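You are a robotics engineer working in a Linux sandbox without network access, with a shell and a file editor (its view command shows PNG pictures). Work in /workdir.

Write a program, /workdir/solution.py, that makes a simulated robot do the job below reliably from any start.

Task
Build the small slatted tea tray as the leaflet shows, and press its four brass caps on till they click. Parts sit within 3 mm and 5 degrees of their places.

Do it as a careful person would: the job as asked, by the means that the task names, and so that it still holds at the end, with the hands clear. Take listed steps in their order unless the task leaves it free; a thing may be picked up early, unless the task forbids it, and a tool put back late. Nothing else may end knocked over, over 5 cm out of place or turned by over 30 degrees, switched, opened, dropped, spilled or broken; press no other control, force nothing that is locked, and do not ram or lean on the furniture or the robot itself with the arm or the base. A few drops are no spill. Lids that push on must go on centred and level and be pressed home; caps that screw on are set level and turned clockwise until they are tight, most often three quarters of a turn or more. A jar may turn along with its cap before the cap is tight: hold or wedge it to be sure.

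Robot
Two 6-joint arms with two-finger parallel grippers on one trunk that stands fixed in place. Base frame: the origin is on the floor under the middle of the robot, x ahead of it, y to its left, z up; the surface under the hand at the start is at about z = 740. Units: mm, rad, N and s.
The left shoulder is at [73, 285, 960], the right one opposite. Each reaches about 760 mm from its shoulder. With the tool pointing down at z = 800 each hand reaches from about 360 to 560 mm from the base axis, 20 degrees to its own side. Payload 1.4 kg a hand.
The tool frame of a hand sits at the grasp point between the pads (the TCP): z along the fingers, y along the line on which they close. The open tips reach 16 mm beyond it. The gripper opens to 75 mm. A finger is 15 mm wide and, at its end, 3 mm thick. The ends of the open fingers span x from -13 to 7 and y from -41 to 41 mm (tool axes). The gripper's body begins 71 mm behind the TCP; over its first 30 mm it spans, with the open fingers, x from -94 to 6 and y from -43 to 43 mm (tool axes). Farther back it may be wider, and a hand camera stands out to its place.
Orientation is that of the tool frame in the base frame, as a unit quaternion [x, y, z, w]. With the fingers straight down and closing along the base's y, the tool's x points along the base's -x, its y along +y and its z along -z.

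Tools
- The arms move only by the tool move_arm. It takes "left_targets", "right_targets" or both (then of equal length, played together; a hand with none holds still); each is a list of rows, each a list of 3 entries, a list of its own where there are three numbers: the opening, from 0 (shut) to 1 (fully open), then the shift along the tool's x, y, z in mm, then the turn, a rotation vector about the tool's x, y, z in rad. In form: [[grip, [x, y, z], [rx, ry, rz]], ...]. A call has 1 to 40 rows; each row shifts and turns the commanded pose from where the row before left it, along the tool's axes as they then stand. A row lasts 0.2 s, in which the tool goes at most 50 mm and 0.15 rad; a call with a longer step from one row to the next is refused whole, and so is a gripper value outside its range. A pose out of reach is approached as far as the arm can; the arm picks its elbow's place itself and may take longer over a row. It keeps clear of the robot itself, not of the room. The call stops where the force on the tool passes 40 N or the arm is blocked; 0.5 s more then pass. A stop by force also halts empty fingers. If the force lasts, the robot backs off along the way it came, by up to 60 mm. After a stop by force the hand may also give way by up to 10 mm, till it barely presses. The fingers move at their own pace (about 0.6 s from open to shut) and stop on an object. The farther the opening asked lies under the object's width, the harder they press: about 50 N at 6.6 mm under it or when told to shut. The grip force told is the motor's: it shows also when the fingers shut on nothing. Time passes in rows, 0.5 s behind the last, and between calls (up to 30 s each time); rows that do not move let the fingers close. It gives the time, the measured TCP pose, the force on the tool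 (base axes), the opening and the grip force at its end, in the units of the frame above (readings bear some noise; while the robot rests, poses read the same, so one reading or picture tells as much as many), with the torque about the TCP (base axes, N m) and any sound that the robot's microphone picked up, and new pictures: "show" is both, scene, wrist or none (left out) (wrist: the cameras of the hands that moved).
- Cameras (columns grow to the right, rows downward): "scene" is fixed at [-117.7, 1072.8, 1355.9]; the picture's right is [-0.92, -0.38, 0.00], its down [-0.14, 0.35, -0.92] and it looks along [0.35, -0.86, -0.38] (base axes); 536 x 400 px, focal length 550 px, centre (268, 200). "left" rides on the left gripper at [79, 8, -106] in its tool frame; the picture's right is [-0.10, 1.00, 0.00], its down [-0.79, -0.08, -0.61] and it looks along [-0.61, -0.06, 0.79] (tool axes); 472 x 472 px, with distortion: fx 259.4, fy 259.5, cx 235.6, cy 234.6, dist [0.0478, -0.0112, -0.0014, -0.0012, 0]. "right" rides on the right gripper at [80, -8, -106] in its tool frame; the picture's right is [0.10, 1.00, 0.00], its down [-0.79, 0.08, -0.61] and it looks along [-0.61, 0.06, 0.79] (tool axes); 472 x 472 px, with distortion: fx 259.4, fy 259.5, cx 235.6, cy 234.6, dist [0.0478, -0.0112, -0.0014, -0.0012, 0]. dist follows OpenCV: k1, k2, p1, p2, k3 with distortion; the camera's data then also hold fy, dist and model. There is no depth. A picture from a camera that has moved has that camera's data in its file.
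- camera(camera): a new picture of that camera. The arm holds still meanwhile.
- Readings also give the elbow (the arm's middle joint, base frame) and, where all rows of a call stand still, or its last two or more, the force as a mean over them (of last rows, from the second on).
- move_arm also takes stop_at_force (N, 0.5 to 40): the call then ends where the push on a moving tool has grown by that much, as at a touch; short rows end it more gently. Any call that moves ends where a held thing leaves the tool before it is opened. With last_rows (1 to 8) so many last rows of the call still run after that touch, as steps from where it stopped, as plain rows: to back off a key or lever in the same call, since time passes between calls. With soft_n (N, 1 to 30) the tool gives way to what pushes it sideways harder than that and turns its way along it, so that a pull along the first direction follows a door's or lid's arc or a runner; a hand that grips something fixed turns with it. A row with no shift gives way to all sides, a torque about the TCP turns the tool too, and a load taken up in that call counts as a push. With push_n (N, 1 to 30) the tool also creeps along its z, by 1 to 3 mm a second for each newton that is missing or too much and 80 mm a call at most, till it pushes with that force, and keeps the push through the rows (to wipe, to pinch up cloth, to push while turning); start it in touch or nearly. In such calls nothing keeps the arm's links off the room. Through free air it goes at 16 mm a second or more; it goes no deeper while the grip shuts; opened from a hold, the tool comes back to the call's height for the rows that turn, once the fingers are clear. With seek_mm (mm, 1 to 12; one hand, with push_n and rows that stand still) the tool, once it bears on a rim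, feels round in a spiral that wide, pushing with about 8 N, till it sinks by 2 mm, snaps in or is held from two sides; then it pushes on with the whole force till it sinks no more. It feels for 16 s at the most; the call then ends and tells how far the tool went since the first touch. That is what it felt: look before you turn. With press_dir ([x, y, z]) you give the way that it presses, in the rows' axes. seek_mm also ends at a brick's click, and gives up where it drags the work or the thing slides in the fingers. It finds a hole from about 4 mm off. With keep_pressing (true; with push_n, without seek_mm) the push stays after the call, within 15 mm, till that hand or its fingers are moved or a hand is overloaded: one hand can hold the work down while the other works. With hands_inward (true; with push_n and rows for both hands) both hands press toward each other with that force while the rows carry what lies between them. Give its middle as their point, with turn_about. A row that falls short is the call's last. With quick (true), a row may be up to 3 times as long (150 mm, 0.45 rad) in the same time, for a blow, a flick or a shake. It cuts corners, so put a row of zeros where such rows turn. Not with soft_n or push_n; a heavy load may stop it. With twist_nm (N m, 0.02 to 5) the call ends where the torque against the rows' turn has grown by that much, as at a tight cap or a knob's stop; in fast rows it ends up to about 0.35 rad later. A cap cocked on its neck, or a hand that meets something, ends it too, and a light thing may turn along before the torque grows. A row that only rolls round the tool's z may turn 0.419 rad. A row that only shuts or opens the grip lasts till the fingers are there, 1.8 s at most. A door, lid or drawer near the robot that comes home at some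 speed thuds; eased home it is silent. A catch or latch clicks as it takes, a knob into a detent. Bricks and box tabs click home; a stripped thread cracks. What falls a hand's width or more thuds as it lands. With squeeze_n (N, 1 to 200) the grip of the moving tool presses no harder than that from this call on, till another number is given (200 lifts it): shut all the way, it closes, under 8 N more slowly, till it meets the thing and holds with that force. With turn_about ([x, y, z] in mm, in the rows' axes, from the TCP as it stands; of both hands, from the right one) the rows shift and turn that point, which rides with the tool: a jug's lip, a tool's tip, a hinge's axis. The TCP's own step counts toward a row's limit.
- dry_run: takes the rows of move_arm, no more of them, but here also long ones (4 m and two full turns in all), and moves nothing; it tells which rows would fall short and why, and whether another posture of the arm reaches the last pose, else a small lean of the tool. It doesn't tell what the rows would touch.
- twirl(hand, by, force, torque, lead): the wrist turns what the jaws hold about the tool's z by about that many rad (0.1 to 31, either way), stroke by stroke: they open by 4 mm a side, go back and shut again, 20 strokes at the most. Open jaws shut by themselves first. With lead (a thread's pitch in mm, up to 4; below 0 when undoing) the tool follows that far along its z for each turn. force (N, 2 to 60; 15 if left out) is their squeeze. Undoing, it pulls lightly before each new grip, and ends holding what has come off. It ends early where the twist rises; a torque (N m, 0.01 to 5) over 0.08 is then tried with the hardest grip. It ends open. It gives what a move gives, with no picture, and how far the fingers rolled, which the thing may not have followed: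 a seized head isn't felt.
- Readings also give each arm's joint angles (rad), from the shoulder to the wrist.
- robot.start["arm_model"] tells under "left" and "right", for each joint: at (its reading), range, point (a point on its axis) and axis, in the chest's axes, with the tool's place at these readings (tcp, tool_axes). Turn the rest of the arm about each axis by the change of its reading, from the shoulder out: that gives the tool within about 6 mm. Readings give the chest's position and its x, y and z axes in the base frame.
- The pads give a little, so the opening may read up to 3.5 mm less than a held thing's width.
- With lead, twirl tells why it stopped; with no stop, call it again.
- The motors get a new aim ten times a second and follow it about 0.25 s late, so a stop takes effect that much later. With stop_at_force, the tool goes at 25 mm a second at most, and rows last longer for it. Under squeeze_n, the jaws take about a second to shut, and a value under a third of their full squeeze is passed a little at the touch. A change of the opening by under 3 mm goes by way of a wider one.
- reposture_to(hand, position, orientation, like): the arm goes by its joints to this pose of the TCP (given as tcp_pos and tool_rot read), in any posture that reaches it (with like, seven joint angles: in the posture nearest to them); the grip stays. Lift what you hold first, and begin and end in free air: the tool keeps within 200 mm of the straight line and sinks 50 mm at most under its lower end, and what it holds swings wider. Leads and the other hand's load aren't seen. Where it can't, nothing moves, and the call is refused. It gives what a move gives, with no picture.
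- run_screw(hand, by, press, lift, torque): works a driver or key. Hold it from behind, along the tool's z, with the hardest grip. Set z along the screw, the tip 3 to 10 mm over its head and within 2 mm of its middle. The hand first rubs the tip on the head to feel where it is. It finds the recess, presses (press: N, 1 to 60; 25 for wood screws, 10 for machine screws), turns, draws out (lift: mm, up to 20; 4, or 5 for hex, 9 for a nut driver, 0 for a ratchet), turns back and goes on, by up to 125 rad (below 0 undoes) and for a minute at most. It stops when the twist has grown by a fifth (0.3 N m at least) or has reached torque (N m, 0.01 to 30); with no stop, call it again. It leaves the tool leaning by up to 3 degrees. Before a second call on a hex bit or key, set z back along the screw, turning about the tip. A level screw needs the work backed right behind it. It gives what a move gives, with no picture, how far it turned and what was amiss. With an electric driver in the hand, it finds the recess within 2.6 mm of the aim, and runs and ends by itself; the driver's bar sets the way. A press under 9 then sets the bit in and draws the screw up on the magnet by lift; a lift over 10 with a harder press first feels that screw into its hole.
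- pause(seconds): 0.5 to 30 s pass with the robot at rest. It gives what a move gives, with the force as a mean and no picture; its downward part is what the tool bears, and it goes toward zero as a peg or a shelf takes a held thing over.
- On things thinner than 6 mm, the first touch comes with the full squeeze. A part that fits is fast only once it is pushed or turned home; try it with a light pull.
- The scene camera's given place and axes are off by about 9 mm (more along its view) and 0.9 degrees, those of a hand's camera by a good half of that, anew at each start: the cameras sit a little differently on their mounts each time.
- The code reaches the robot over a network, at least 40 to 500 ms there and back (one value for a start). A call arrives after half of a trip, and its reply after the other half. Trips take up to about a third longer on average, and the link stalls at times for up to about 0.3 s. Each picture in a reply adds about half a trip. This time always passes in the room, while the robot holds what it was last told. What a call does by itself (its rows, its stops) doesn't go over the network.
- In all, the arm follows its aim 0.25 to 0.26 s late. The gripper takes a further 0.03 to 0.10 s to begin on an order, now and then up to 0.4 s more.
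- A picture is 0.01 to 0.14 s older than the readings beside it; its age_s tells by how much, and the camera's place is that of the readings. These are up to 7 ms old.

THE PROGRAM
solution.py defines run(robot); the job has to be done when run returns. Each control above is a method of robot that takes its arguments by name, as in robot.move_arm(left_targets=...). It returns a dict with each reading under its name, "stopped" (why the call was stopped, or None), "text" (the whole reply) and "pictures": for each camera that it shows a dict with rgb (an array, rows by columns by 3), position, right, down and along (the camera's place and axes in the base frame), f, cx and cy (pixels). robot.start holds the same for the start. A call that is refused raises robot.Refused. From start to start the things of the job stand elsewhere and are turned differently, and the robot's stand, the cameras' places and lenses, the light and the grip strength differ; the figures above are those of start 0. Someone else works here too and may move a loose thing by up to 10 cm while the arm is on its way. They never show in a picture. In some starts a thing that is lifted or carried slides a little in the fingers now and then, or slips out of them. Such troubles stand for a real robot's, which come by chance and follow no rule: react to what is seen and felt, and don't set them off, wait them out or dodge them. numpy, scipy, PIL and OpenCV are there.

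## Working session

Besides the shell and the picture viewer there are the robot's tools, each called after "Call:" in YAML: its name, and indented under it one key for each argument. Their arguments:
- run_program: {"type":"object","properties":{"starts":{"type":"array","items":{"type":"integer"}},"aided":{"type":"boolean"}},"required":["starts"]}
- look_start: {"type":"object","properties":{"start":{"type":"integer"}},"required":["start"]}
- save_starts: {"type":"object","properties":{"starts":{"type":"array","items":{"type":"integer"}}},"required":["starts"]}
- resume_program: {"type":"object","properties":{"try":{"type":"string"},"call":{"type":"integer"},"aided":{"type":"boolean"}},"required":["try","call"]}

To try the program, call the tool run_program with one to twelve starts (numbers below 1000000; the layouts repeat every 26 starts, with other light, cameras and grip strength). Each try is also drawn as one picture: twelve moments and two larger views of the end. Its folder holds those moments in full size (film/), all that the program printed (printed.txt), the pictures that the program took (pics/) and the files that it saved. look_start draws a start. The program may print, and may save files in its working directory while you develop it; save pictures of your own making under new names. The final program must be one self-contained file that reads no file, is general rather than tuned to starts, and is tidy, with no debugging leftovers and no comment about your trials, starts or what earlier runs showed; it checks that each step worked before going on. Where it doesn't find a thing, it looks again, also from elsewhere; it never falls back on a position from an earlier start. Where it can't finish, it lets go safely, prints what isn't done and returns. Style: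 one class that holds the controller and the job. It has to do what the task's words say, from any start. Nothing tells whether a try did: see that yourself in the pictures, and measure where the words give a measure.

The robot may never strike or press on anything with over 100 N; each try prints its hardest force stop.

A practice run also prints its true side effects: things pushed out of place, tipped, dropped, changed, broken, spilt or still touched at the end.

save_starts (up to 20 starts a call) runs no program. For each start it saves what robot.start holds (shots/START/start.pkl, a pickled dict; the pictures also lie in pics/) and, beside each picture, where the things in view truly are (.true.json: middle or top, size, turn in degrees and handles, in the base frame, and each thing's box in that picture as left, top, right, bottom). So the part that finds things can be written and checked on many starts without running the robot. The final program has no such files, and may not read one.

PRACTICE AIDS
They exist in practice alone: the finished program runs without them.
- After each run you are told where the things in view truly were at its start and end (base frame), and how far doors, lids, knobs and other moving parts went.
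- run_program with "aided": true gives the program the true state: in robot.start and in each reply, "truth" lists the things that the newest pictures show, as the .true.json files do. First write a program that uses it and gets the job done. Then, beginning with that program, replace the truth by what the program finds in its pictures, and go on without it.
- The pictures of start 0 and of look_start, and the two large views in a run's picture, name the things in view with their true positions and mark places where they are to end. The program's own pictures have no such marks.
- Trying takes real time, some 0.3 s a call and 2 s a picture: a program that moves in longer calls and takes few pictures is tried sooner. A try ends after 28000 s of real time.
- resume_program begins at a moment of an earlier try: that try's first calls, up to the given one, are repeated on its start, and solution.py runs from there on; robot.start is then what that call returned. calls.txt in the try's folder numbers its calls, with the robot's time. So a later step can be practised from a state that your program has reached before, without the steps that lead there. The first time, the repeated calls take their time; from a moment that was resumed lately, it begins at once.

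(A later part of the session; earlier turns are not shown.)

Call:
run_program:
  starts: [2,4,5,7,11,12,17,24]
  aided: true

```text
start 2: the program ran to its end; ended at 1966 s after 664 calls; force stops 0; side effects: none; picture: runs/026_start2/film.png
truly, at the start (base frame, mm): tea tray frame middle [455.0, 8.0, 773.0], turned -82.0 degrees; small drip pan middle [539.0, -333.0, 759.0], turned -149.0 degrees; tray slat middle [265.0, 270.0, 755.0], turned -90.0 degrees; tray slat middle [308.0, 270.0, 755.0], turned -90.0 degrees; tray slat middle [351.0, 270.0, 755.0], turned -90.0 degrees; tray slat middle [394.0, 270.0, 755.0], turned -90.0 degrees; tray slat middle [437.0, 270.0, 755.0], turned -90.0 degrees; tray slat middle [480.0, 270.0, 755.0], turned -90.0 degrees; notched bearer middle [523.0, 270.0, 757.0], turned -90.0 degrees; end rail middle [408.0, -168.0, 754.0], turned 161.0 degrees; notched bearer middle [626.0, 304.0, 754.0], turned 29.0 degrees; end rail middle [308.0, -302.0, 754.0], turned -92.0 degrees; brass cap middle [374.0, -356.0, 755.0], turned 31.0 degrees; brass cap middle [258.0, -284.0, 755.0], turned 92.0 degrees; brass cap middle [257.0, -24.0, 747.0], turned 116.0 degrees; brass cap middle [276.0, -76.0, 747.0], turned -14.0 degrees
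truly, at the end (base frame, mm): tea tray frame middle [458.0, 9.0, 773.0], turned -82.0 degrees; small drip pan middle [459.0, 8.0, 759.0], turned -82.0 degrees; tray slat middle [428.0, 5.0, 779.0], turned 98.0 degrees; tray slat middle [511.0, 17.0, 779.0], turned -82.0 degrees; tray slat middle [490.0, 13.0, 779.0], turned -82.0 degrees; tray slat middle [469.0, 11.0, 779.0], turned 98.0 degrees; tray slat middle [406.0, 3.0, 779.0], turned 98.0 degrees; tray slat middle [448.0, 7.0, 779.0], turned 98.0 degrees; notched bearer middle [450.0, 69.0, 772.0], turned -172.0 degrees; end rail middle [443.0, 115.0, 792.0], turned -172.0 degrees; notched bearer middle [467.0, -50.0, 772.0], turned 8.0 degrees; end rail middle [473.0, -96.0, 792.0], turned -172.0 degrees; brass cap middle [421.0, -104.0, 805.0], turned -36.0 degrees; brass cap middle [495.0, 122.0, 805.0], turned 69.0 degrees; brass cap middle [392.0, 108.0, 805.0], turned -87.0 degrees; brass cap middle [524.0, -90.0, 805.0], turned 153.0 degrees
Setback: the slat does not go in
Setback: the slat is not where it was
Setback: the cap does not go in
The tray is built.
filled pbbssssssrrcccc 1965.7 664 {'pan': 3, 'bearer': 2, 'slat': 17, 'rail': 6, 'cap': 12}

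start 4: the program ran to its end; ended at 830 s after 243 calls; force stops 2, the hardest at 40 N; side effects: tt bearer is still touched; picture: runs/026_start4/film.png
truly, at the start (base frame, mm): tea tray frame middle [557.0, -50.0, 773.0], turned -14.0 degrees; small drip pan middle [667.0, -369.0, 759.0], turned -161.0 degrees; tray slat middle [323.0, 248.0, 747.0], turned -94.0 degrees; tray slat middle [408.0, 220.0, 755.0], turned -90.0 degrees; tray slat middle [451.0, 220.0, 755.0], turned -90.0 degrees; tray slat middle [494.0, 220.0, 755.0], turned -90.0 degrees; tray slat middle [537.0, 220.0, 755.0], turned -90.0 degrees; tray slat middle [580.0, 220.0, 755.0], turned -90.0 degrees; notched bearer middle [623.0, 220.0, 757.0], turned -90.0 degrees; end rail middle [481.0, -270.0, 754.0], turned 92.0 degrees; notched bearer middle [659.0, 297.0, 757.0], turned 79.0 degrees; end rail middle [386.0, -240.0, 754.0], turned 101.0 degrees; brass cap middle [320.0, -90.0, 747.0], turned -78.0 degrees; brass cap middle [530.0, -496.0, 747.0], turned -104.0 degrees; brass cap middle [361.0, -136.0, 747.0], turned 176.0 degrees; brass cap middle [385.0, -56.0, 747.0], turned 27.0 degrees
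truly, at the end (base frame, mm): tea tray frame middle [443.0, -28.0, 773.0], turned -23.0 degrees; small drip pan middle [441.0, -27.0, 759.0], turned 157.0 degrees; tray slat middle [323.0, 248.0, 747.0], turned -94.0 degrees; tray slat middle [408.0, 220.0, 755.0], turned -90.0 degrees; tray slat middle [451.0, 220.0, 755.0], turned -90.0 degrees; tray slat middle [494.0, 220.0, 755.0], turned -90.0 degrees; tray slat middle [537.0, 220.0, 755.0], turned -90.0 degrees; tray slat middle [579.0, 220.0, 755.0], turned -90.0 degrees; notched bearer middle [245.0, 454.0, 937.0], turned 42.0 degrees; end rail middle [481.0, -270.0, 754.0], turned 92.0 degrees; notched bearer middle [659.0, 297.0, 757.0], turned 79.0 degrees; end rail middle [386.0, -240.0, 754.0], turned 101.0 degrees; brass cap middle [320.0, -90.0, 747.0], turned -78.0 degrees; brass cap middle [530.0, -496.0, 747.0], turned -104.0 degrees; brass cap middle [361.0, -136.0, 747.0], turned 176.0 degrees; brass cap middle [324.0, -172.0, 747.0], turned 5.0 degrees
Setback: the frame is not where it was
Setback: the left arm stopped: stopped in row 8 (left hand): the force on the tool passed its limit at 40 N (the readings are from after the stop); the commanded pose is now the measured one
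Setback: the bearer is not where it was
Setback: the fingers closed to 17.4 mm on the bearer
Setback: the bearer is not where it was
Not done. Still to be set in: bearer, bearer, slat, slat, slat, slat, slat, slat, rail, rail, cap, cap, cap, cap
filled p-------------- 830.2 243 {'pan': 1}

start 5: the simulator could not run this start; take another

start 7: the program ran to its end; ended at 871 s after 300 calls; force stops 0; side effects: none; picture: runs/026_start7/film.png
truly, at the start (base frame, mm): tea tray frame middle [425.0, 9.0, 773.0], turned -94.0 degrees; small drip pan middle [506.0, -324.0, 759.0], turned -180.0 degrees; tray slat middle [166.0, 300.0, 747.0], turned -90.0 degrees; tray slat middle [271.0, 343.0, 755.0], turned 92.0 degrees; tray slat middle [301.0, 270.0, 755.0], turned -90.0 degrees; tray slat middle [344.0, 270.0, 755.0], turned -90.0 degrees; tray slat middle [387.0, 270.0, 755.0], turned -90.0 degrees; tray slat middle [430.0, 270.0, 755.0], turned -90.0 degrees; notched bearer middle [634.0, 281.0, 749.0], turned -26.0 degrees; end rail middle [267.0, -218.0, 754.0], turned -89.0 degrees; notched bearer middle [495.0, 241.0, 757.0], turned 113.0 degrees; end rail middle [237.0, 0.0, 746.0], turned -33.0 degrees; brass cap middle [296.0, -336.0, 755.0], turned -77.0 degrees; brass cap middle [201.0, -117.0, 747.0], turned -79.0 degrees; brass cap middle [262.0, -109.0, 747.0], turned 79.0 degrees; brass cap middle [313.0, -257.0, 755.0], turned 26.0 degrees
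truly, at the end (base frame, mm): tea tray frame middle [427.0, 10.0, 773.0], turned -95.0 degrees; small drip pan middle [426.0, 9.0, 759.0], turned -95.0 degrees; tray slat middle [166.0, 300.0, 747.0], turned -90.0 degrees; tray slat middle [478.0, 6.0, 779.0], turned -95.0 degrees; tray slat middle [458.0, 8.0, 779.0], turned 85.0 degrees; tray slat middle [436.0, 10.0, 779.0], turned 85.0 degrees; tray slat middle [395.0, 14.0, 779.0], turned 85.0 degrees; tray slat middle [374.0, 16.0, 779.0], turned 85.0 degrees; notched bearer middle [421.0, -49.0, 772.0], turned -5.0 degrees; end rail middle [267.0, -218.0, 754.0], turned -89.0 degrees; notched bearer middle [431.0, 70.0, 772.0], turned 175.0 degrees; end rail middle [237.0, 0.0, 746.0], turned -33.0 degrees; brass cap middle [296.0, -336.0, 755.0], turned -77.0 degrees; brass cap middle [201.0, -117.0, 747.0], turned -79.0 degrees; brass cap middle [262.0, -109.0, 747.0], turned 79.0 degrees; brass cap middle [313.0, -257.0, 755.0], turned 26.0 degrees
Setback: the fingers closed to 0.0 mm on the slat
Setback: no hand can take a slat to its seat
Setback: no hand can take a slat to its seat
Setback: no hand can take a slat to its seat
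Setback: no hand can take a slat to its seat
Not done. Still to be set in: slat, rail, rail, cap, cap, cap, cap
filled pbbsssss------- 871.0 300 {'pan': 1, 'bearer': 2, 'slat': 6}

start 11: the program did not end by itself; ended at 147 s after 50 calls; force stops 0; side effects: none; picture: runs/026_start11/film.png
truly, at the start (base frame, mm): tea tray frame middle [496.0, -135.0, 773.0], turned -91.0 degrees; small drip pan middle [546.0, -411.0, 759.0], turned -88.0 degrees; tray slat middle [291.0, 57.0, 754.0], turned 102.0 degrees; tray slat middle [358.0, 120.0, 755.0], turned -90.0 degrees; tray slat middle [398.0, 204.0, 755.0], turned -89.0 degrees; tray slat middle [437.0, 212.0, 755.0], turned -95.0 degrees; tray slat middle [487.0, 120.0, 755.0], turned -90.0 degrees; tray slat middle [530.0, 120.0, 755.0], turned -90.0 degrees; notched bearer middle [573.0, 120.0, 757.0], turned -90.0 degrees; end rail middle [439.0, -414.0, 754.0], turned -88.0 degrees; notched bearer middle [743.0, 103.0, 749.0], turned 4.0 degrees; end rail middle [380.0, -380.0, 754.0], turned 99.0 degrees; brass cap middle [541.0, -285.0, 747.0], turned -10.0 degrees; brass cap middle [273.0, -375.0, 747.0], turned 132.0 degrees; brass cap middle [391.0, -123.0, 747.0], turned -175.0 degrees; brass cap middle [389.0, -644.0, 747.0], turned 69.0 degrees
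truly, at the end (base frame, mm): tea tray frame middle [496.0, -135.0, 773.0], turned -91.0 degrees; small drip pan middle [546.0, -411.0, 759.0], turned -88.0 degrees; tray slat middle [291.0, 57.0, 754.0], turned 102.0 degrees; tray slat middle [358.0, 120.0, 755.0], turned -90.0 degrees; tray slat middle [398.0, 204.0, 755.0], turned -89.0 degrees; tray slat middle [437.0, 212.0, 755.0], turned -95.0 degrees; tray slat middle [487.0, 120.0, 755.0], turned -90.0 degrees; tray slat middle [530.0, 120.0, 755.0], turned -90.0 degrees; notched bearer middle [573.0, 120.0, 757.0], turned -90.0 degrees; end rail middle [439.0, -414.0, 754.0], turned -88.0 degrees; notched bearer middle [743.0, 103.0, 749.0], turned 4.0 degrees; end rail middle [380.0, -380.0, 754.0], turned 99.0 degrees; brass cap middle [541.0, -285.0, 747.0], turned -10.0 degrees; brass cap middle [273.0, -375.0, 747.0], turned 132.0 degrees; brass cap middle [391.0, -123.0, 747.0], turned -175.0 degrees; brass cap middle [389.0, -644.0, 747.0], turned 69.0 degrees

start 12: the program ran to its end; ended at 1085 s after 356 calls; force stops 0; side effects: none; picture: runs/026_start12/film.png
truly, at the start (base frame, mm): tea tray frame middle [371.0, -82.0, 773.0], turned 160.0 degrees; small drip pan middle [515.0, -426.0, 759.0], turned -4.0 degrees; tray slat middle [209.0, 249.0, 755.0], turned 93.0 degrees; tray slat middle [258.0, 170.0, 755.0], turned -90.0 degrees; tray slat middle [301.0, 170.0, 755.0], turned -90.0 degrees; tray slat middle [344.0, 170.0, 755.0], turned -90.0 degrees; tray slat middle [387.0, 170.0, 755.0], turned -90.0 degrees; tray slat middle [430.0, 170.0, 755.0], turned -90.0 degrees; notched bearer middle [564.0, 232.0, 755.0], turned 3.0 degrees; end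 rail middle [393.0, -318.0, 754.0], turned 171.0 degrees; notched bearer middle [516.0, 120.0, 757.0], turned -102.0 degrees; end rail middle [208.0, -498.0, 752.0], turned 61.0 degrees; brass cap middle [269.0, -311.0, 755.0], turned 39.0 degrees; brass cap middle [300.0, -491.0, 747.0], turned -166.0 degrees; brass cap middle [376.0, -412.0, 755.0], turned 16.0 degrees; brass cap middle [212.0, -190.0, 747.0], turned -162.0 degrees
truly, at the end (base frame, mm): tea tray frame middle [372.0, -80.0, 773.0], turned 159.0 degrees; small drip pan middle [373.0, -81.0, 759.0], turned -21.0 degrees; tray slat middle [369.0, -90.0, 779.0], turned -20.0 degrees; tray slat middle [353.0, -129.0, 779.0], turned 160.0 degrees; tray slat middle [376.0, -70.0, 779.0], turned -20.0 degrees; tray slat middle [361.0, -109.0, 779.0], turned -20.0 degrees; tray slat middle [391.0, -31.0, 779.0], turned -20.0 degrees; tray slat middle [384.0, -51.0, 779.0], turned -20.0 degrees; notched bearer middle [429.0, -101.0, 772.0], turned -111.0 degrees; end rail middle [393.0, -318.0, 754.0], turned 171.0 degrees; notched bearer middle [316.0, -59.0, 772.0], turned 70.0 degrees; end rail middle [208.0, -498.0, 752.0], turned 61.0 degrees; brass cap middle [269.0, -311.0, 755.0], turned 39.0 degrees; brass cap middle [300.0, -491.0, 747.0], turned -166.0 degrees; brass cap middle [376.0, -412.0, 755.0], turned 16.0 degrees; brass cap middle [212.0, -190.0, 747.0], turned -162.0 degrees
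Setback: the left arm stopped: stopped in row 9 (left hand): the held thing left the tool; the commanded pose is now the measured one
Setback: the slat is not where it was
Setback: the fingers closed to 0.2 mm on the slat
Setback: the rail is not where it was
Setback: the rail is not where it was
Not done. Still to be set in: rail, rail, cap, cap, cap, cap
filled pbbssssss------ 1084.5 356 {'pan': 1, 'bearer': 2, 'slat': 9}

start 17: the simulator could not run this start; take another

start 24: the simulator could not run this start; take another
```

```bash
cd /workdir; ls; ls runs | tail -20; wc -l src/*; free -m
```

```text
allmock.sh
base.py
cal009.pkl
dev.py
dev_old.py
devbase.py
ds.py
ed.py
ev.pkl
exp2.py
exp3.py
exp4.py
exp5.py
fit0.py
kin.py
lay.py
lg.sh
m1.pkl
m1.py
m2.py
m3.py
m4.py
m5.py
m_a.txt
m_b.txt
mk.sh
mock.py
mont.py
o1.py
o2.py
o3.py
o4.py
o5.py
o6.py
off.py
opts.py
pics
plot.py
plotlay.py
runs
sg.pkl
shots
solution.py
src
src_ctx5
src_ctx6
start0
t1.py
t10.py
t11.py
t12.py
t13.py
t14.py
t15.py
t16.py
t17.py
t18.py
t19.py
t2.py
t20.py
t21.py
t22.py
t23.py
t24.py
t25.py
t26.py
t27.py
t28.py
t29.py
t3.py
t30.py
t31.py
t32.py
t4.py
t5.py
t6.py
t7.py
t8.py
t9.py
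v
vd.py
vis0.py
world.py
021_start6
021_start8
022_start5
022_start6
022_start8
023_start5
023_start8
024_start6
024_start8
025_start2
025_start22
025_start8
026_start11
026_start12
026_start17
026_start2
026_start24
026_start4
026_start5
026_start7
  154 src/a_geom.py
  178 src/b_shapes.py
  513 src/c_vision.py
  218 src/d_grips.py
  817 src/e_job.py
 1880 total
               total        used        free      shared  buff/cache   available
Mem:            3984         354        3612          13         244        3629
Swap:              0           0           0
```

```bash
cd /workdir; cat src/e_job.py | sed -n 1,520p
```

```text
# ---------------------------------------------------------------- the job

FRICTION = np.array([5.5, 17.0, 8.0, 6.0, 9.0, 7.0]) / 1000
STIFFNESS = np.array([80.0, 80.0, 80.0, 10.0, 10.0, 10.0]) * 1000
RUN_UP = np.array([22.0, 0.0, 22.0, -20.0, -30.0, 28.0]) / 1000
PARKED = (40, 230, 0)
SURVEY = [PARKED, (0, 200, 0), (-45, 230, 0), (-42, 400, 10), (-3, 380, 8), (32, 400, 10), (20, 540, 25),
          (-8, 540, 25), (-35, 540, 25)]
MAP_LOW, MAP_HIGH = (60, -720), (900, 720)
REGRIP = 3.5  # the cost of putting a part down and taking it anew
SETBACKS = 30
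PUSHED = doubt_of((3, 3, 0.5), (0.1, 0.1, 1.5))  # how the frame may shift on the table
SETTLED = doubt_of((0.5, 0.2, 0.5), (0.2, 1, 0.2))  # how a part may shift in the fingers: as a rule, and when it slides
SLID = doubt_of((3, 0.3, 3), (0.5, 3, 0.5))


class TrayBuilder:
    """Drives the two arms and builds the tray. A step that fails raises RuntimeError and is tried anew."""

    def __init__(self, robot):
        self.robot = robot
        self.random = np.random.default_rng(0)
        self.hands = [self.make_hand(number, name) for number, name in enumerate(('left', 'right'))]
        self.seats = make_seats()
        self.parts, self.misses = [], []
        self.frame = self.ground = self.heights = self.lane = self.reply = None
        self.clicked, self.troubles = False, 0

    # ------------------------------------------------------------ moving

    def make_hand(self, number, name):
        start, side = self.robot.start, 1 - 2 * number
        hand = Record(number=number, name=name, side=side, root=np.add(start['chest position'], (60, 300 * side, 0)),
                      errors=np.zeros(UNKNOWNS), trim=np.array([0, -0.006, 0, 0, 0, 0]), drift=np.zeros(6),
                      grip=1.0, held=None, parked=False, landings=0)
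        self.read(hand, start)
        hand.aim, hand.goal = hand.reading, hand.joints
        picture = start['pictures'][name]
        axes = np.array([picture['right'], picture['down'], picture['along']]).T
        hand.given_mount = inverse(hand.reading) @ pose(picture['position'], axes)
        return hand

    def read(self, hand, reply):
        self.reply = reply
        for line in reply['text'].splitlines():
            if line.startswith('heard'):
                self.clicked = (self.clicked or 'snap' in line or 'click' in line) and 'pop' not in line
        hand.reading = pose(reply[hand.name + '_tcp_pos'], quaternion_matrix(reply[hand.name + '_tool_rot']))
        hand.joints, hand.width = solve(hand.root, hand.reading), reply[hand.name + '_gripper_width']
        hand.tool = tool_pose(hand, hand.joints)

    def play(self, hand, path, look=False):
        """Moves along rows of joint angles, leading each joint by its friction; gives a view at the end if asked."""
        rows = []
        for joints in path:
            hand.drift = np.clip(hand.drift + (joints - hand.goal) / 0.002, -1, 1)
            hand.goal = joints
            start = hand.aim
            led = np.clip(joints + hand.trim + FRICTION * hand.drift, JOINT_LOW, JOINT_HIGH)
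            whole = to_step(inverse(start) @ forward(hand.root, led))
            count = int(max(np.linalg.norm(whole[:3]) / 49, np.linalg.norm(whole[3:]) / 0.147)) + 1
            for number in range(count):
                step = to_step(inverse(hand.aim) @ start @ from_step(whole * (number + 1) / count))
                step = np.r_[step[:3].round(1), step[3:].round(3)]  # the robot rounds too, and would drift off
                hand.aim = hand.aim @ from_step(step)
                rows.append([hand.grip, step[:3].tolist(), step[3:].tolist()])
        while rows:
            batch, rows = rows[:40], rows[40:]
            show = 'wrist' if look and not rows else 'none'
            self.read(hand, self.robot.move_arm(**{hand.name + '_targets': batch}, show=show))
            if self.reply['stopped']:
                reason = self.reply['stopped']
                self.regain(hand)
                raise RuntimeError(f'the {hand.name} arm stopped: {reason}')
        return self.view(hand) if look else None

    def regain(self, hand):
        """After a stop the commanded pose is unknown: draw back a little, then command a pose outright."""
        up = hand.reading[2, :3] * 20
        self.read(hand, self.robot.move_arm(**{hand.name + '_targets': [[hand.grip, up.tolist(), [0, 0, 0]]] * 2}))
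        self.robot.reposture_to(hand=hand.name, position=self.reply[hand.name + '_tcp_pos'],
                                orientation=self.reply[hand.name + '_tool_rot'], like=self.reply[hand.name + '_joint angles'])
        hand.aim, hand.goal = hand.reading, hand.joints

    def view(self, hand):
        picture = self.reply['pictures'][hand.name]
        lens = Record(fx=picture['f'], fy=picture['fy'], cx=picture['cx'], cy=picture['cy'],
                      dist=np.array(picture['dist'], float))
        view = Record(hand=hand, lens=lens, rgb=picture['rgb'], layers={}, joints=hand.joints, width=hand.width)
        self.orient(view)
        return view

    @staticmethod
    def orient(view):
        """Brings a view up to date with what is known of its hand's errors."""
        view.camera = camera_pose(view.hand, view.joints)
        view.free = gripper_mask(view.lens, view.rgb.shape[:2], mount_pose(view.hand), view.width, 3)

    def set_opening(self, hand, opening):
        hand.grip = float(np.clip(opening / FULL_OPENING, 0, 1))
        self.play(hand, [hand.goal])

    @staticmethod
    def lifted(hand, joints, height):
        return reachable(joints_for(hand, raised(tool_pose(hand, joints), height)))

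    def headroom(self, hand, joints):
        """How far the hand and its load are above everything on the table."""
        tool = tool_pose(hand, joints)
        if self.heights is None:
            return tool[2, 3] - TABLE - 105
        points = np.vstack(hand_points(hand.grip * FULL_OPENING))
        if hand.held:
            points = np.vstack([points, apply(hand.hold, outline_of(hand.held.kind))])
        return clearance(self.heights, self.heights.broad, tool, points)

    def route(self, hand, end):
        """Corners of a way to some joint angles that passes over everything, if need be with the arm drawn in."""
        def drawn_in(joints):
            return reachable(joints + max(1.35 - joints[2], 0) * np.array([0, -0.62, 1, -0.38, 0, 0]))

        start, best = hand.goal, None
        for stops in ([start, end], [start, drawn_in(start), drawn_in(end), end]):
            way = np.vstack([np.linspace(a, b, int(np.abs(b - a).max() / 0.05) + 2) for a, b in zip(stops, stops[1:])])
            needs = np.array([max(28 - self.headroom(hand, joints), 0) for joints in way])
            needs = np.array([needs[max(index - 2, 0):index + 3].max() for index in range(len(needs))])
            if best is None or needs[1:-1].sum() + 300 < best[1][1:-1].sum():
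                best = way, needs
        return [start] + [self.lifted(hand, joints, need) if need else joints for joints, need in zip(*best)] + [end]

    def travel(self, hand, joints, look=False):
        """Goes a long way, and ends with every joint coming from its usual side."""
        for other in self.hands:
            if other is not hand and not other.parked and hand.parked:
                self.park(other)
        hand.parked, hand.landings = False, 0
        before = reachable(joints - RUN_UP - (0, 0.04, 0, -0.04, 0, 0))
        return self.play(hand, paced(self.route(hand, before)) + [(before + joints) / 2, joints, joints], look)

    def lookout(self, hand, bearing, distance, lean):
        bearing = np.radians(bearing) * hand.side
        position = np.r_[hand.root[:2] + distance * np.array([np.cos(bearing), np.sin(bearing)]), TABLE + 210]
        return reachable(solve(hand.root, pose(position, tool_attitude(bearing, np.radians(lean)))))

    def park(self, hand):
        hand.parked = False
        self.travel(hand, self.lookout(hand, *PARKED))
        hand.parked = True

    def column(self, hand, tool, start, end, stride=8.0):
        """Rows straight up or down between two heights above a pose."""
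        heights = np.linspace(start, end, int(abs(end - start) / stride) + 2)[1:]
        return [reachable(joints_for(hand, raised(tool, height))) for height in heights]

    def land(self, hand, tool, tolerance=0.7, rise=20.0, look=False, tries=4):
        """Comes down to a pose in free air, again and again till the readings agree with it; the joints are sticky."""
        top = reachable(joints_for(hand, raised(tool, rise)))
        for attempt in range(tries):
            before = reachable(top - RUN_UP)
            corners = [hand.goal, self.lifted(hand, hand.goal, max(tool[2, 3] + rise - hand.tool[2, 3], 0)), before]
            self.play(hand, paced(corners) + [top] + self.column(hand, tool, rise, 0))
            miss = to_step(inverse(hand.tool) @ tool_pose(hand, hand.goal))
            across = np.linalg.norm((hand.tool[:3, :3] @ miss[:3]) * (1, 1, 0.5)) + 40 * np.linalg.norm(miss[3:])
            if across < tolerance + 0.1 * attempt:
                break
            hand.landings += 1
            hand.trim = np.clip(hand.trim + max(0.8 / hand.landings, 0.3) * (hand.goal - hand.joints), -0.035, 0.035)
        return self.play(hand, [hand.goal], True) if look else None

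    def rise(self, hand, height, look=False):
        return self.play(hand, self.column(hand, tool_pose(hand, hand.goal), 0, height, 12.0), look)

    # ------------------------------------------------------------ getting to know the robot and the table

    def calibrate(self):
        """Finds the frame, and learns the errors of both arms and cameras from views of the fingers and of it."""
        for hand in sorted(self.hands, key=lambda hand: abs(hand.tool[1, 3])):
            self.park(hand)
        sightings, views = [], []
        for hand in self.hands:
            views += self.survey(hand)
            sightings += self.sight_fingers(hand)
        middle, spread = np.r_[np.zeros(2 * UNKNOWNS), TABLE], np.r_[HAND_SPREAD, HAND_SPREAD, 1.5]
        values, _ = self.adopt(sightings, middle, middle, spread)
        for view in views:
            self.orient(view)
        start = self.spot_frame(views, ['red'], 1)[0]
        middle, values, spread = np.r_[middle, start], np.r_[values, start], np.r_[spread, 25, 25, 0.1]
        values, doubt = self.adopt(sightings, values, middle, spread)
        for hand in self.hands[::-1]:
            for joints in self.viewpoints(hand, np.r_[values[-3:-1], TABLE + 33], 190, 8):
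                view = self.travel(hand, joints, look=True)
                sighting = Record(hand=hand, stay=0, joints=view.joints)
                index = unknowns_of(sighting)
                guess = expected_place(sighting, values[index])
                _, matrix = slopes(lambda own: to_step(inverse(guess) @ expected_place(sighting, own)), values[index])
                near = matrix @ doubt[np.ix_(index, index)] @ matrix.T + 2 * carried(MODEL_DOUBT, inverse(guess))
                found = fit(view, SHAPES['frame'], guess, (near, 2 * near))
                if found.support > 0.75:
                    sighting.place = found.place
                    sighting.knowledge = weigh(found.knowledge, carried(MODEL_DOUBT, inverse(found.place)))
                    sightings.append(sighting)
                    values, doubt = self.adopt(sightings, values, middle, spread)
                views.append(view)
            if sum(sighting.hand is hand and sighting.misfit < 60 for sighting in sightings) < 6:
                raise RuntimeError(f'the {hand.name} camera has not seen the frame well enough')
        self.frame = make_thing('frame', flat_pose(*values[-3:-1], values[-4], values[-1]))
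        for view in views:
            self.orient(view)
        return views

    def adopt(self, sightings, values, middle, spread):
        values, doubt = adjust(sightings, values, middle, spread)
        for hand in self.hands:
            hand.errors = values[hand.number * UNKNOWNS:][:UNKNOWNS]
            hand.tool = tool_pose(hand, hand.joints)
        return values, doubt

    def survey(self, hand):
        hand.grip = 0.0
        return [self.travel(hand, self.lookout(hand, *station), look=True) for station in SURVEY]

    def sight_fingers(self, hand):
        sightings = []
        self.travel(hand, self.lookout(hand, -3, 400, 8))
        for opening in (34.0, FULL_OPENING):
            self.set_opening(hand, opening)
            view = self.play(hand, [hand.goal], look=True)
            view.free[3:int(0.68 * len(view.free)), 3:-3] = True
            near = carried(np.diag(HAND_SPREAD[6:12] ** 2), hand.given_mount)
            found = fit(view, finger_shape(view.width), inverse(hand.given_mount), (near, 2 * near))
            sightings.append(Record(hand=hand, stay=None, place=found.place,
                                    knowledge=weigh(found.knowledge, doubt_of(0.4, 0.3))))
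        hand.grip = 0.0
        return sightings

    @staticmethod
    def spot_frame(views, colours, count):
        ground = table_map(views, TABLE + 30, (160, -400), (800, 400))
        layer = np.max([ground.layers[colour] for colour in colours], 0)
        patches = find_patches(ground, layer, *SIZES['frame'][:2], 30, count)
        if not patches:
            raise RuntimeError('the frame is not in sight')
        return patches

    def look_round(self):
        """Surveys the table anew, and finds the frame again."""
        views = [view for hand in sorted(self.hands, key=lambda hand: hand.parked) for view in self.survey(hand)]
        last, found = heading(self.frame.place), []
        colours = ['red', 'tan', 'black'] if self.seats[0].filled else ['red']
        for x, y, yaw in [(*self.frame.place[:2, 3], last)] + self.spot_frame(views, colours, 3):
            frame = make_thing('frame', flat_pose(x, y, TABLE, last + (yaw - last + ROUND) % np.pi - ROUND))
            frame.shape, frame.moves = self.frame.shape, self.frame.moves
            self.examine(views, frame, [])
            found.append(frame)
        frame = max(found, key=lambda frame: frame.score)
        if frame.score < 0.7:
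            raise RuntimeError('the frame is not in sight')
        self.frame = frame
        return views

    def viewpoints(self, hand, centre, distance, count):
        """Postures, as unlike as may be, from which the hand's camera looks at a point from about some distance."""
        bearing, choice = np.arctan2(*(centre - hand.root)[1::-1]), []
        for number in range(12000):
            attitude = tool_attitude(*self.random.uniform((bearing - 1.7, -0.3, -0.45), (bearing + 1.7, 0.55, 0.45)))
            ray = attitude @ (-0.28, 0, 0.96)
            eye = centre - ray * distance * self.random.uniform(1, 1.5 + number / 3000)
            tool = pose(eye - attitude @ hand.given_mount[:3, 3], attitude)
            joints = joints_for(hand, tool)
            if joint_room(joints) > 0.1 and self.headroom(hand, joints) > 22:
< truncated 31 characters >p.r_[joints, ray])
            if len(choice) == 150:
                break
        if not choice:
            return []
        choice = np.array(choice)
        chosen = [choice[np.argmax(choice[:, 5])]]
        while len(chosen) < count:
            apart = np.linalg.norm((choice[:, None] - chosen) * (2, 1, 1, 1, 1, 0.6, 2, 2, 2), axis=2).min(1)
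            chosen.append(choice[np.argmax(apart)])
        return sorted(np.array(chosen)[:, :6], key=lambda joints: joints[5])

    def close_views(self, centre, distance, count):
        """Looks at a point from several sides with the hand that is best placed for it."""
        hand = min(self.hands, key=lambda hand: np.linalg.norm(centre - hand.root) + 80 * hand.parked)
        hand.grip = 0.0
        for joints in self.viewpoints(hand, centre, distance, count):
            yield self.travel(hand, joints, look=True)

    def take_stock(self, views):
        """Finds the loose parts that are still needed, and maps the table."""
        for view in views:
            view.free = view.free & ~silhouette(view, self.frame)
        ground = table_map(views, TABLE + 10, MAP_LOW, MAP_HIGH)
        self.parts = []
        ground.table = table_top(ground)
        free = ground.table & ~covered(ground, self.frame.place, *SIZES['frame'][:2])
        self.gather(ground, views, ['pan'], free)
        lay_of_land(ground, self.things())
        self.gather(ground, views, ['slat', 'rail', 'bearer', 'cap'], free & ~ground.other)
        ground.blocked = blocked_cells(ground, self.things())
        self.ground = ground
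        self.update_heights()

    def gather(self, ground, views, kinds, region):
        """Adds the best sightings of some kinds to the parts; of two that lie in the same place the better stays."""
        wanted = {kind: len(self.open_seats(kind)) for kind in kinds}
        found = [make_thing(kind, flat_pose(x, y, TABLE + 4, yaw)) for kind in kinds if wanted[kind]
                 for x, y, yaw in find_patches(ground, ground.layers[SHAPES[kind].colour] * region, *SIZES[kind][:2],
                                               14 if kind == 'pan' else 10, wanted[kind] + (1 if kind == 'pan' else 4))]
        for part in found:
            self.examine(views, part, [self.frame])
            if part.kind in ('slat', 'rail'):
                part.score += 0.15 * (ends_shown(ground, part) - 0.5)
            part.score -= 0.1 * sum(miss.kind == part.kind and overlap(part, miss) for miss in self.misses)
        for part in sorted(found, key=lambda part: -part.score):
            if part.score > 0.45 and wanted[part.kind] and not any(overlap(part, other) for other in self.things()):
                wanted[part.kind] -= 1
                self.parts.append(part)

    def examine(self, views, thing, others):
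        """Fits a thing in the two views that show its place best, and scores it."""
        for view in best_views(views, thing.kind, thing.place)[:2]:
            doubt = thing.doubt + 3 * carried(MODEL_DOUBT, inverse(thing.place) @ view.camera)
            thing.score += self.observe(view, thing, (doubt, 2 * doubt), others, 0.55).merit / 2

    def identify(self, part):
        """Tells from close by which way up a part lies."""
        kind, others = plain_kind(part.kind), self.things(part)
        middle = apply(part.place, Z * SIZES[part.kind][2] / 2)
        views = list(self.close_views(middle, 85 + SIZES[kind][0] / 2, 4))
        options = []
        for lie, yaw in LIES[kind]:
            option = make_thing(lie, flat_pose(*middle - Z * SIZES[lie][2] / 2, heading(part.place) + yaw))
            for view in views:
                doubt = option.doubt + doubt_of(1.5, 0.4)
                found = self.observe(view, option, (doubt, 2 * doubt), others, 0.6)
                option.score += evidence(view, lie, found.place)
            options.append(option)
        best = max(options, key=lambda option: option.score)
        part.kind, part.shape, part.place, part.sure = best.kind, best.shape, best.place, True
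        self.update_heights()

    @staticmethod
    def observe(view, thing, doubts, others, needed, margin=0.0):
        """Fits a thing in a view, where other things may hide it; it is put where it is seen if the fit is good."""
        guess = inverse(view.camera) @ thing.place
        blockers = [(inverse(thing.place) @ other.place, other.shape.boxes + [[-margin], [margin]]) for other in others]
        found = fit(view, thing.shape, guess, doubts, blockers)
        view.layers = {}
        found.good = found.merit > needed
        if found.good:
            thing.place, thing.doubt = view.camera @ found.place, found.doubt
        return found

    def observe_loose(self, view, thing, doubt):
        if not self.observe(view, thing, (doubt, 2 * doubt), self.things(thing), 0.62).good:
            self.misses.append(thing)
            raise RuntimeError(f'the {thing.kind} is not where it was')

    def observe_frame(self, view, doubt, *others):
        """Finds the frame anew, and tells how much of its outline is in sight."""
        found = self.observe(view, self.frame, (doubt, doubt + PUSHED, doubt + 8 * PUSHED), others, 0.72, 1.0)
        if not found.good and found.seen > 15:
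            raise RuntimeError('the frame is not where it was')
        return found.seen

    def observe_held(self, view, doubt=SETTLED):
        """Measures how the part sits in the fingers, and tells whether that is well; the doubt is in the tool's axes."""
        hand, part = view.hand, view.hand.held
        if hand.width < hand.held_width / 2:
            raise RuntimeError(f'the {part.kind} has left the fingers')
        part.place = hand.tool @ hand.hold
        shares, needed = ((0, 0.3), 0.45) if plain_kind(part.kind) == 'cap' else ((0, 1, 5), 0.6)
        found = self.observe(view, part, [carried(doubt + share * SLID, inverse(hand.hold)) for share in shares], [], needed)
        hand.hold = inverse(hand.tool) @ part.place
        tips = apply(inverse(hand.hold), hand_points(hand.width)[0])[:, 2].min()
        return found.good and -0.5 < tips < SIZES[part.kind][2] - 3 and abs(hand.hold[1, 2]) < 0.1

    def things(self, *left_out):
        return [thing for thing in [self.frame] + self.parts
                if not any(thing is other for other in left_out + tuple(hand.held for hand in self.hands))]

    def open_seats(self, kind):
        return [seat for seat in self.seats if seat.kind == plain_kind(kind) and not seat.filled]

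    def update_heights(self):
        self.heights = relief(self.ground, self.things())

    # ------------------------------------------------------------ planning

    @staticmethod
    def pose_costs(hand, tools, openings, heights, seat=False):
        """What it costs the hand to be at some poses and to come down to them; openings go with the first axis."""
        joints = joints_for(hand, tools)
        room = np.minimum(joint_room(joints), joint_room(joints_for(hand, raised(tools, 30))))
        costs = np.where(room > 0.07, 2 * ramp(room, 0.3, 0.07) ** 2, np.inf)
        costs += (4 if seat else 1) * ramp(joints[..., 2], 1.05, 0.45) ** 2
        for opening in np.unique(openings):
            chosen = np.isfinite(costs) & (openings == opening).reshape(-1, *[1] * (costs.ndim - 1))
            ends, rest = hand_points(opening)
            gap = clearance(heights, heights.broad, tools[chosen], rest)
            costs[chosen] += np.where(gap > 0, 2 * ramp(gap, 10, 0) ** 2, np.inf)
            if not seat:
                costs[chosen] += 8 * ramp(clearance(heights, heights.fine, tools[chosen], ends), -3, -12)
        return costs

    def seat_pose_costs(self, hand, frame, tools, openings, heights):
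        """At a seat the camera should also be over the frame, so as to see much of it."""
        aside = np.linalg.norm((tools[..., :3, 3] + 50 * tools[..., :3, 0] - frame[:3, 3])[..., :2], axis=-1)
        return self.pose_costs(hand, tools, openings, heights, True) + 3 * ramp(aside, 115, 170)

    def take_costs(self, hand, thing, heights):
        """For each grip on a thing: its least cost, and the tool's pose in the thing's axes then."""
        grips = GRIPS[thing.kind]
        costs = self.pose_costs(hand, levelled(thing.place) @ grips.tools, grips.widths + 14, heights)
        costs += (grips.sides[:, None] / 0.2) ** 2 + self.random.uniform(0, min(self.troubles, 3), costs.shape)
        costs, tools = costs.reshape(len(costs), -1), grips.tools.reshape(len(costs), -1, 4, 4)
        return costs.min(1), tools[np.arange(len(tools)), costs.argmin(1)]

    def spot_costs(self, hand, kind, spots):
        """For each grip and spot, what it costs to put a part down there, or to take it up."""
        grips = GRIPS[kind]
        tools = spots[None, :, None] @ grips.tools[:, None, 0, ::len(grips.turns) // 8 or 1]
        return self.pose_costs(hand, tools, grips.widths + 14, self.heights).min(2)

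    def give_costs(self, hand, kind, seat, frame, heights):
        """For each grip, what it costs to set a part into its seat, or to turn one that lies the wrong way."""
        grips = GRIPS[kind]
        if kind in TURNED:
            return grips.turning
        tools = frame @ seat.place @ grips.tools[:, 0]
        return grips.prices + self.seat_pose_costs(hand, frame, tools, grips.widths + 4, heights).min(1)

    def spots(self, kind):
        """Free places to put a part down, and the cost of going on with it from each."""
        taken = self.ground.blocked | (self.lane.cells if self.lane else False)
        for thing in self.things():
            taken = taken | covered(self.ground, thing.place, *np.add(SIZES[thing.kind][:2], SIZES[thing.kind][2] - 10))
        spots = level_spots(self.ground, taken, kind, np.random.default_rng(self.troubles))
        seat, frame = self.open_seats(kind)[0], self.lane.goal if self.lane else self.frame.place
        costs = [self.spot_costs(hand, kind, spots) + np.minimum(self.give_costs(hand, kind, seat, frame, self.heights), 40)[:, None]
                 for hand in self.hands]
        return spots, np.minimum(np.min(costs, (0, 1)), 60)

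    def plan(self, parts, seat=None):
        """The best way to take one of some parts: for its seat if one is given, or else to put it in a better place."""
        direct, staged = [], []
        for part in parts:
            heights = relief(self.ground, self.things(part))
            for hand in self.hands:
                take, tools = self.take_costs(hand, part, heights)
                staged.append(Record(part=part, hand=hand, tools=tools, costs=take + 2 * part.moves, direct=False))
                if seat:
                    give = self.give_costs(hand, part.kind, seat, self.frame.place, heights)
                    direct.append(Record(part=part, hand=hand, tools=tools, costs=take + give, direct=True))
        if all(plan.costs.min() > REGRIP for plan in direct):
            for kind in {part.kind for part in parts}:
                spots, onward = self.spots(kind)
                for hand in self.hands:
                    put = (self.spot_costs(hand, kind, spots) + onward).min(1, initial=np.inf)
                    direct += [Record(**{**vars(plan), 'costs': plan.costs + put + GRIPS[kind].prices / 2 + REGRIP})
                               for plan in staged if plan.hand is hand and plan.part.kind == kind]
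        plan = min(direct, key=lambda plan: plan.costs.min())
        if plan.costs.min() == np.inf:
            raise RuntimeError(f'no hand can take a {parts[0].kind} to its seat')
        plan.tool, plan.width = plan.tools[plan.costs.argmin()], GRIPS[plan.part.kind].widths[plan.costs.argmin()]
        return plan

    def site_cost(self, frame, in_way=()):
        """How awkward the open seats, and the parts that are not in its way, would be with the frame at some place."""
        heights = relief(self.ground, [Record(shape=self.frame.shape, place=frame)])
        total = 0.0
        for part in self.parts:
            if not any(part is other for other in in_way):
                total += min(self.take_costs(self.hands[int(part.place[1, 3] < 0)], part, heights)[0].min(), 40)
        for seat in self.seats:
            if not seat.filled:
                lying = [part.place[1, 3] for part in self.parts if plain_kind(part.kind) == seat.kind]
                costs = [self.give_costs(hand, seat.kind, seat, frame, heights).min() * (2 if seat.kind == 'bearer' else 1)
                         + REGRIP * (hand.side * np.mean(lying or 0) < 0) for hand in self.hands]
                total += min(*costs, 40)
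        return total

    def plan_drag(self):
        """The best way to drag the frame to a better place, with the parts that are in its way; None if it may stay."""
        here, grips, ground = levelled(self.frame.place), GRIPS['frame'], self.ground
        heights, (length, width, _) = relief(ground, []), SIZES['frame']
        best, least = None, self.site_cost(here) - 8 - 8 * self.frame.moves
        for way, gap in sliding_ways(ground, here, np.random.default_rng(self.troubles)):
            goal = way[-1]
            cost = np.hypot(*(goal - here)[:2, 3]) / 60 + 3 * abs(heading(inverse(here) @ goal)) + 4 * ramp(gap, 10, 0)
            lane = np.any([covered(ground, place, length + 30, width + 30) for place in way[1:]], 0)
            in_way = [part for part in self.parts if (lane & covered(ground, part.place, *SIZES[part.kind][:2])).any()]
            cost += REGRIP * len(in_way)
            cost += self.site_cost(goal, in_way) if cost < least else 0
            for hand in self.hands if cost < least else ():
                tools = grips.tools[:, 0, 0]
                costs = (self.pose_costs(hand, way[::3] @ tools[:, None], grips.widths + 14, heights).max(1) + grips.prices
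                         + self.pose_costs(hand, here @ tools, grips.widths + 14, self.heights)) / 2
                if cost + costs.min() < least:
                    least, index = cost + costs.min(), costs.argmin()
                    best = Record(part=self.frame, hand=hand, tool=tools[index], width=grips.widths[index], goal=goal,
                                  cells=lane, in_way=in_way)
        return best

    # ------------------------------------------------------------ taking and putting down

    def grasp(self, plan):
        """Looks at a thing twice on the way down to it, and closes the fingers on it."""
        hand, part = plan.hand, plan.part
        hand.grip = opening_for(plan.width) / FULL_OPENING
        view = self.travel(hand, reachable(joints_for(hand, raised(levelled(part.place) @ plan.tool, 65))), look=True)
        self.observe_loose(view, part, loose_doubt(part.kind))
        view = self.land(hand, raised(grasping_pose(part.place, plan.tool), 22), 2.0, look=True)
        self.observe_loose(view, part, part.doubt + doubt_of(1.0, 0.4))
        tool = grasping_pose(part.place, plan.tool)
```

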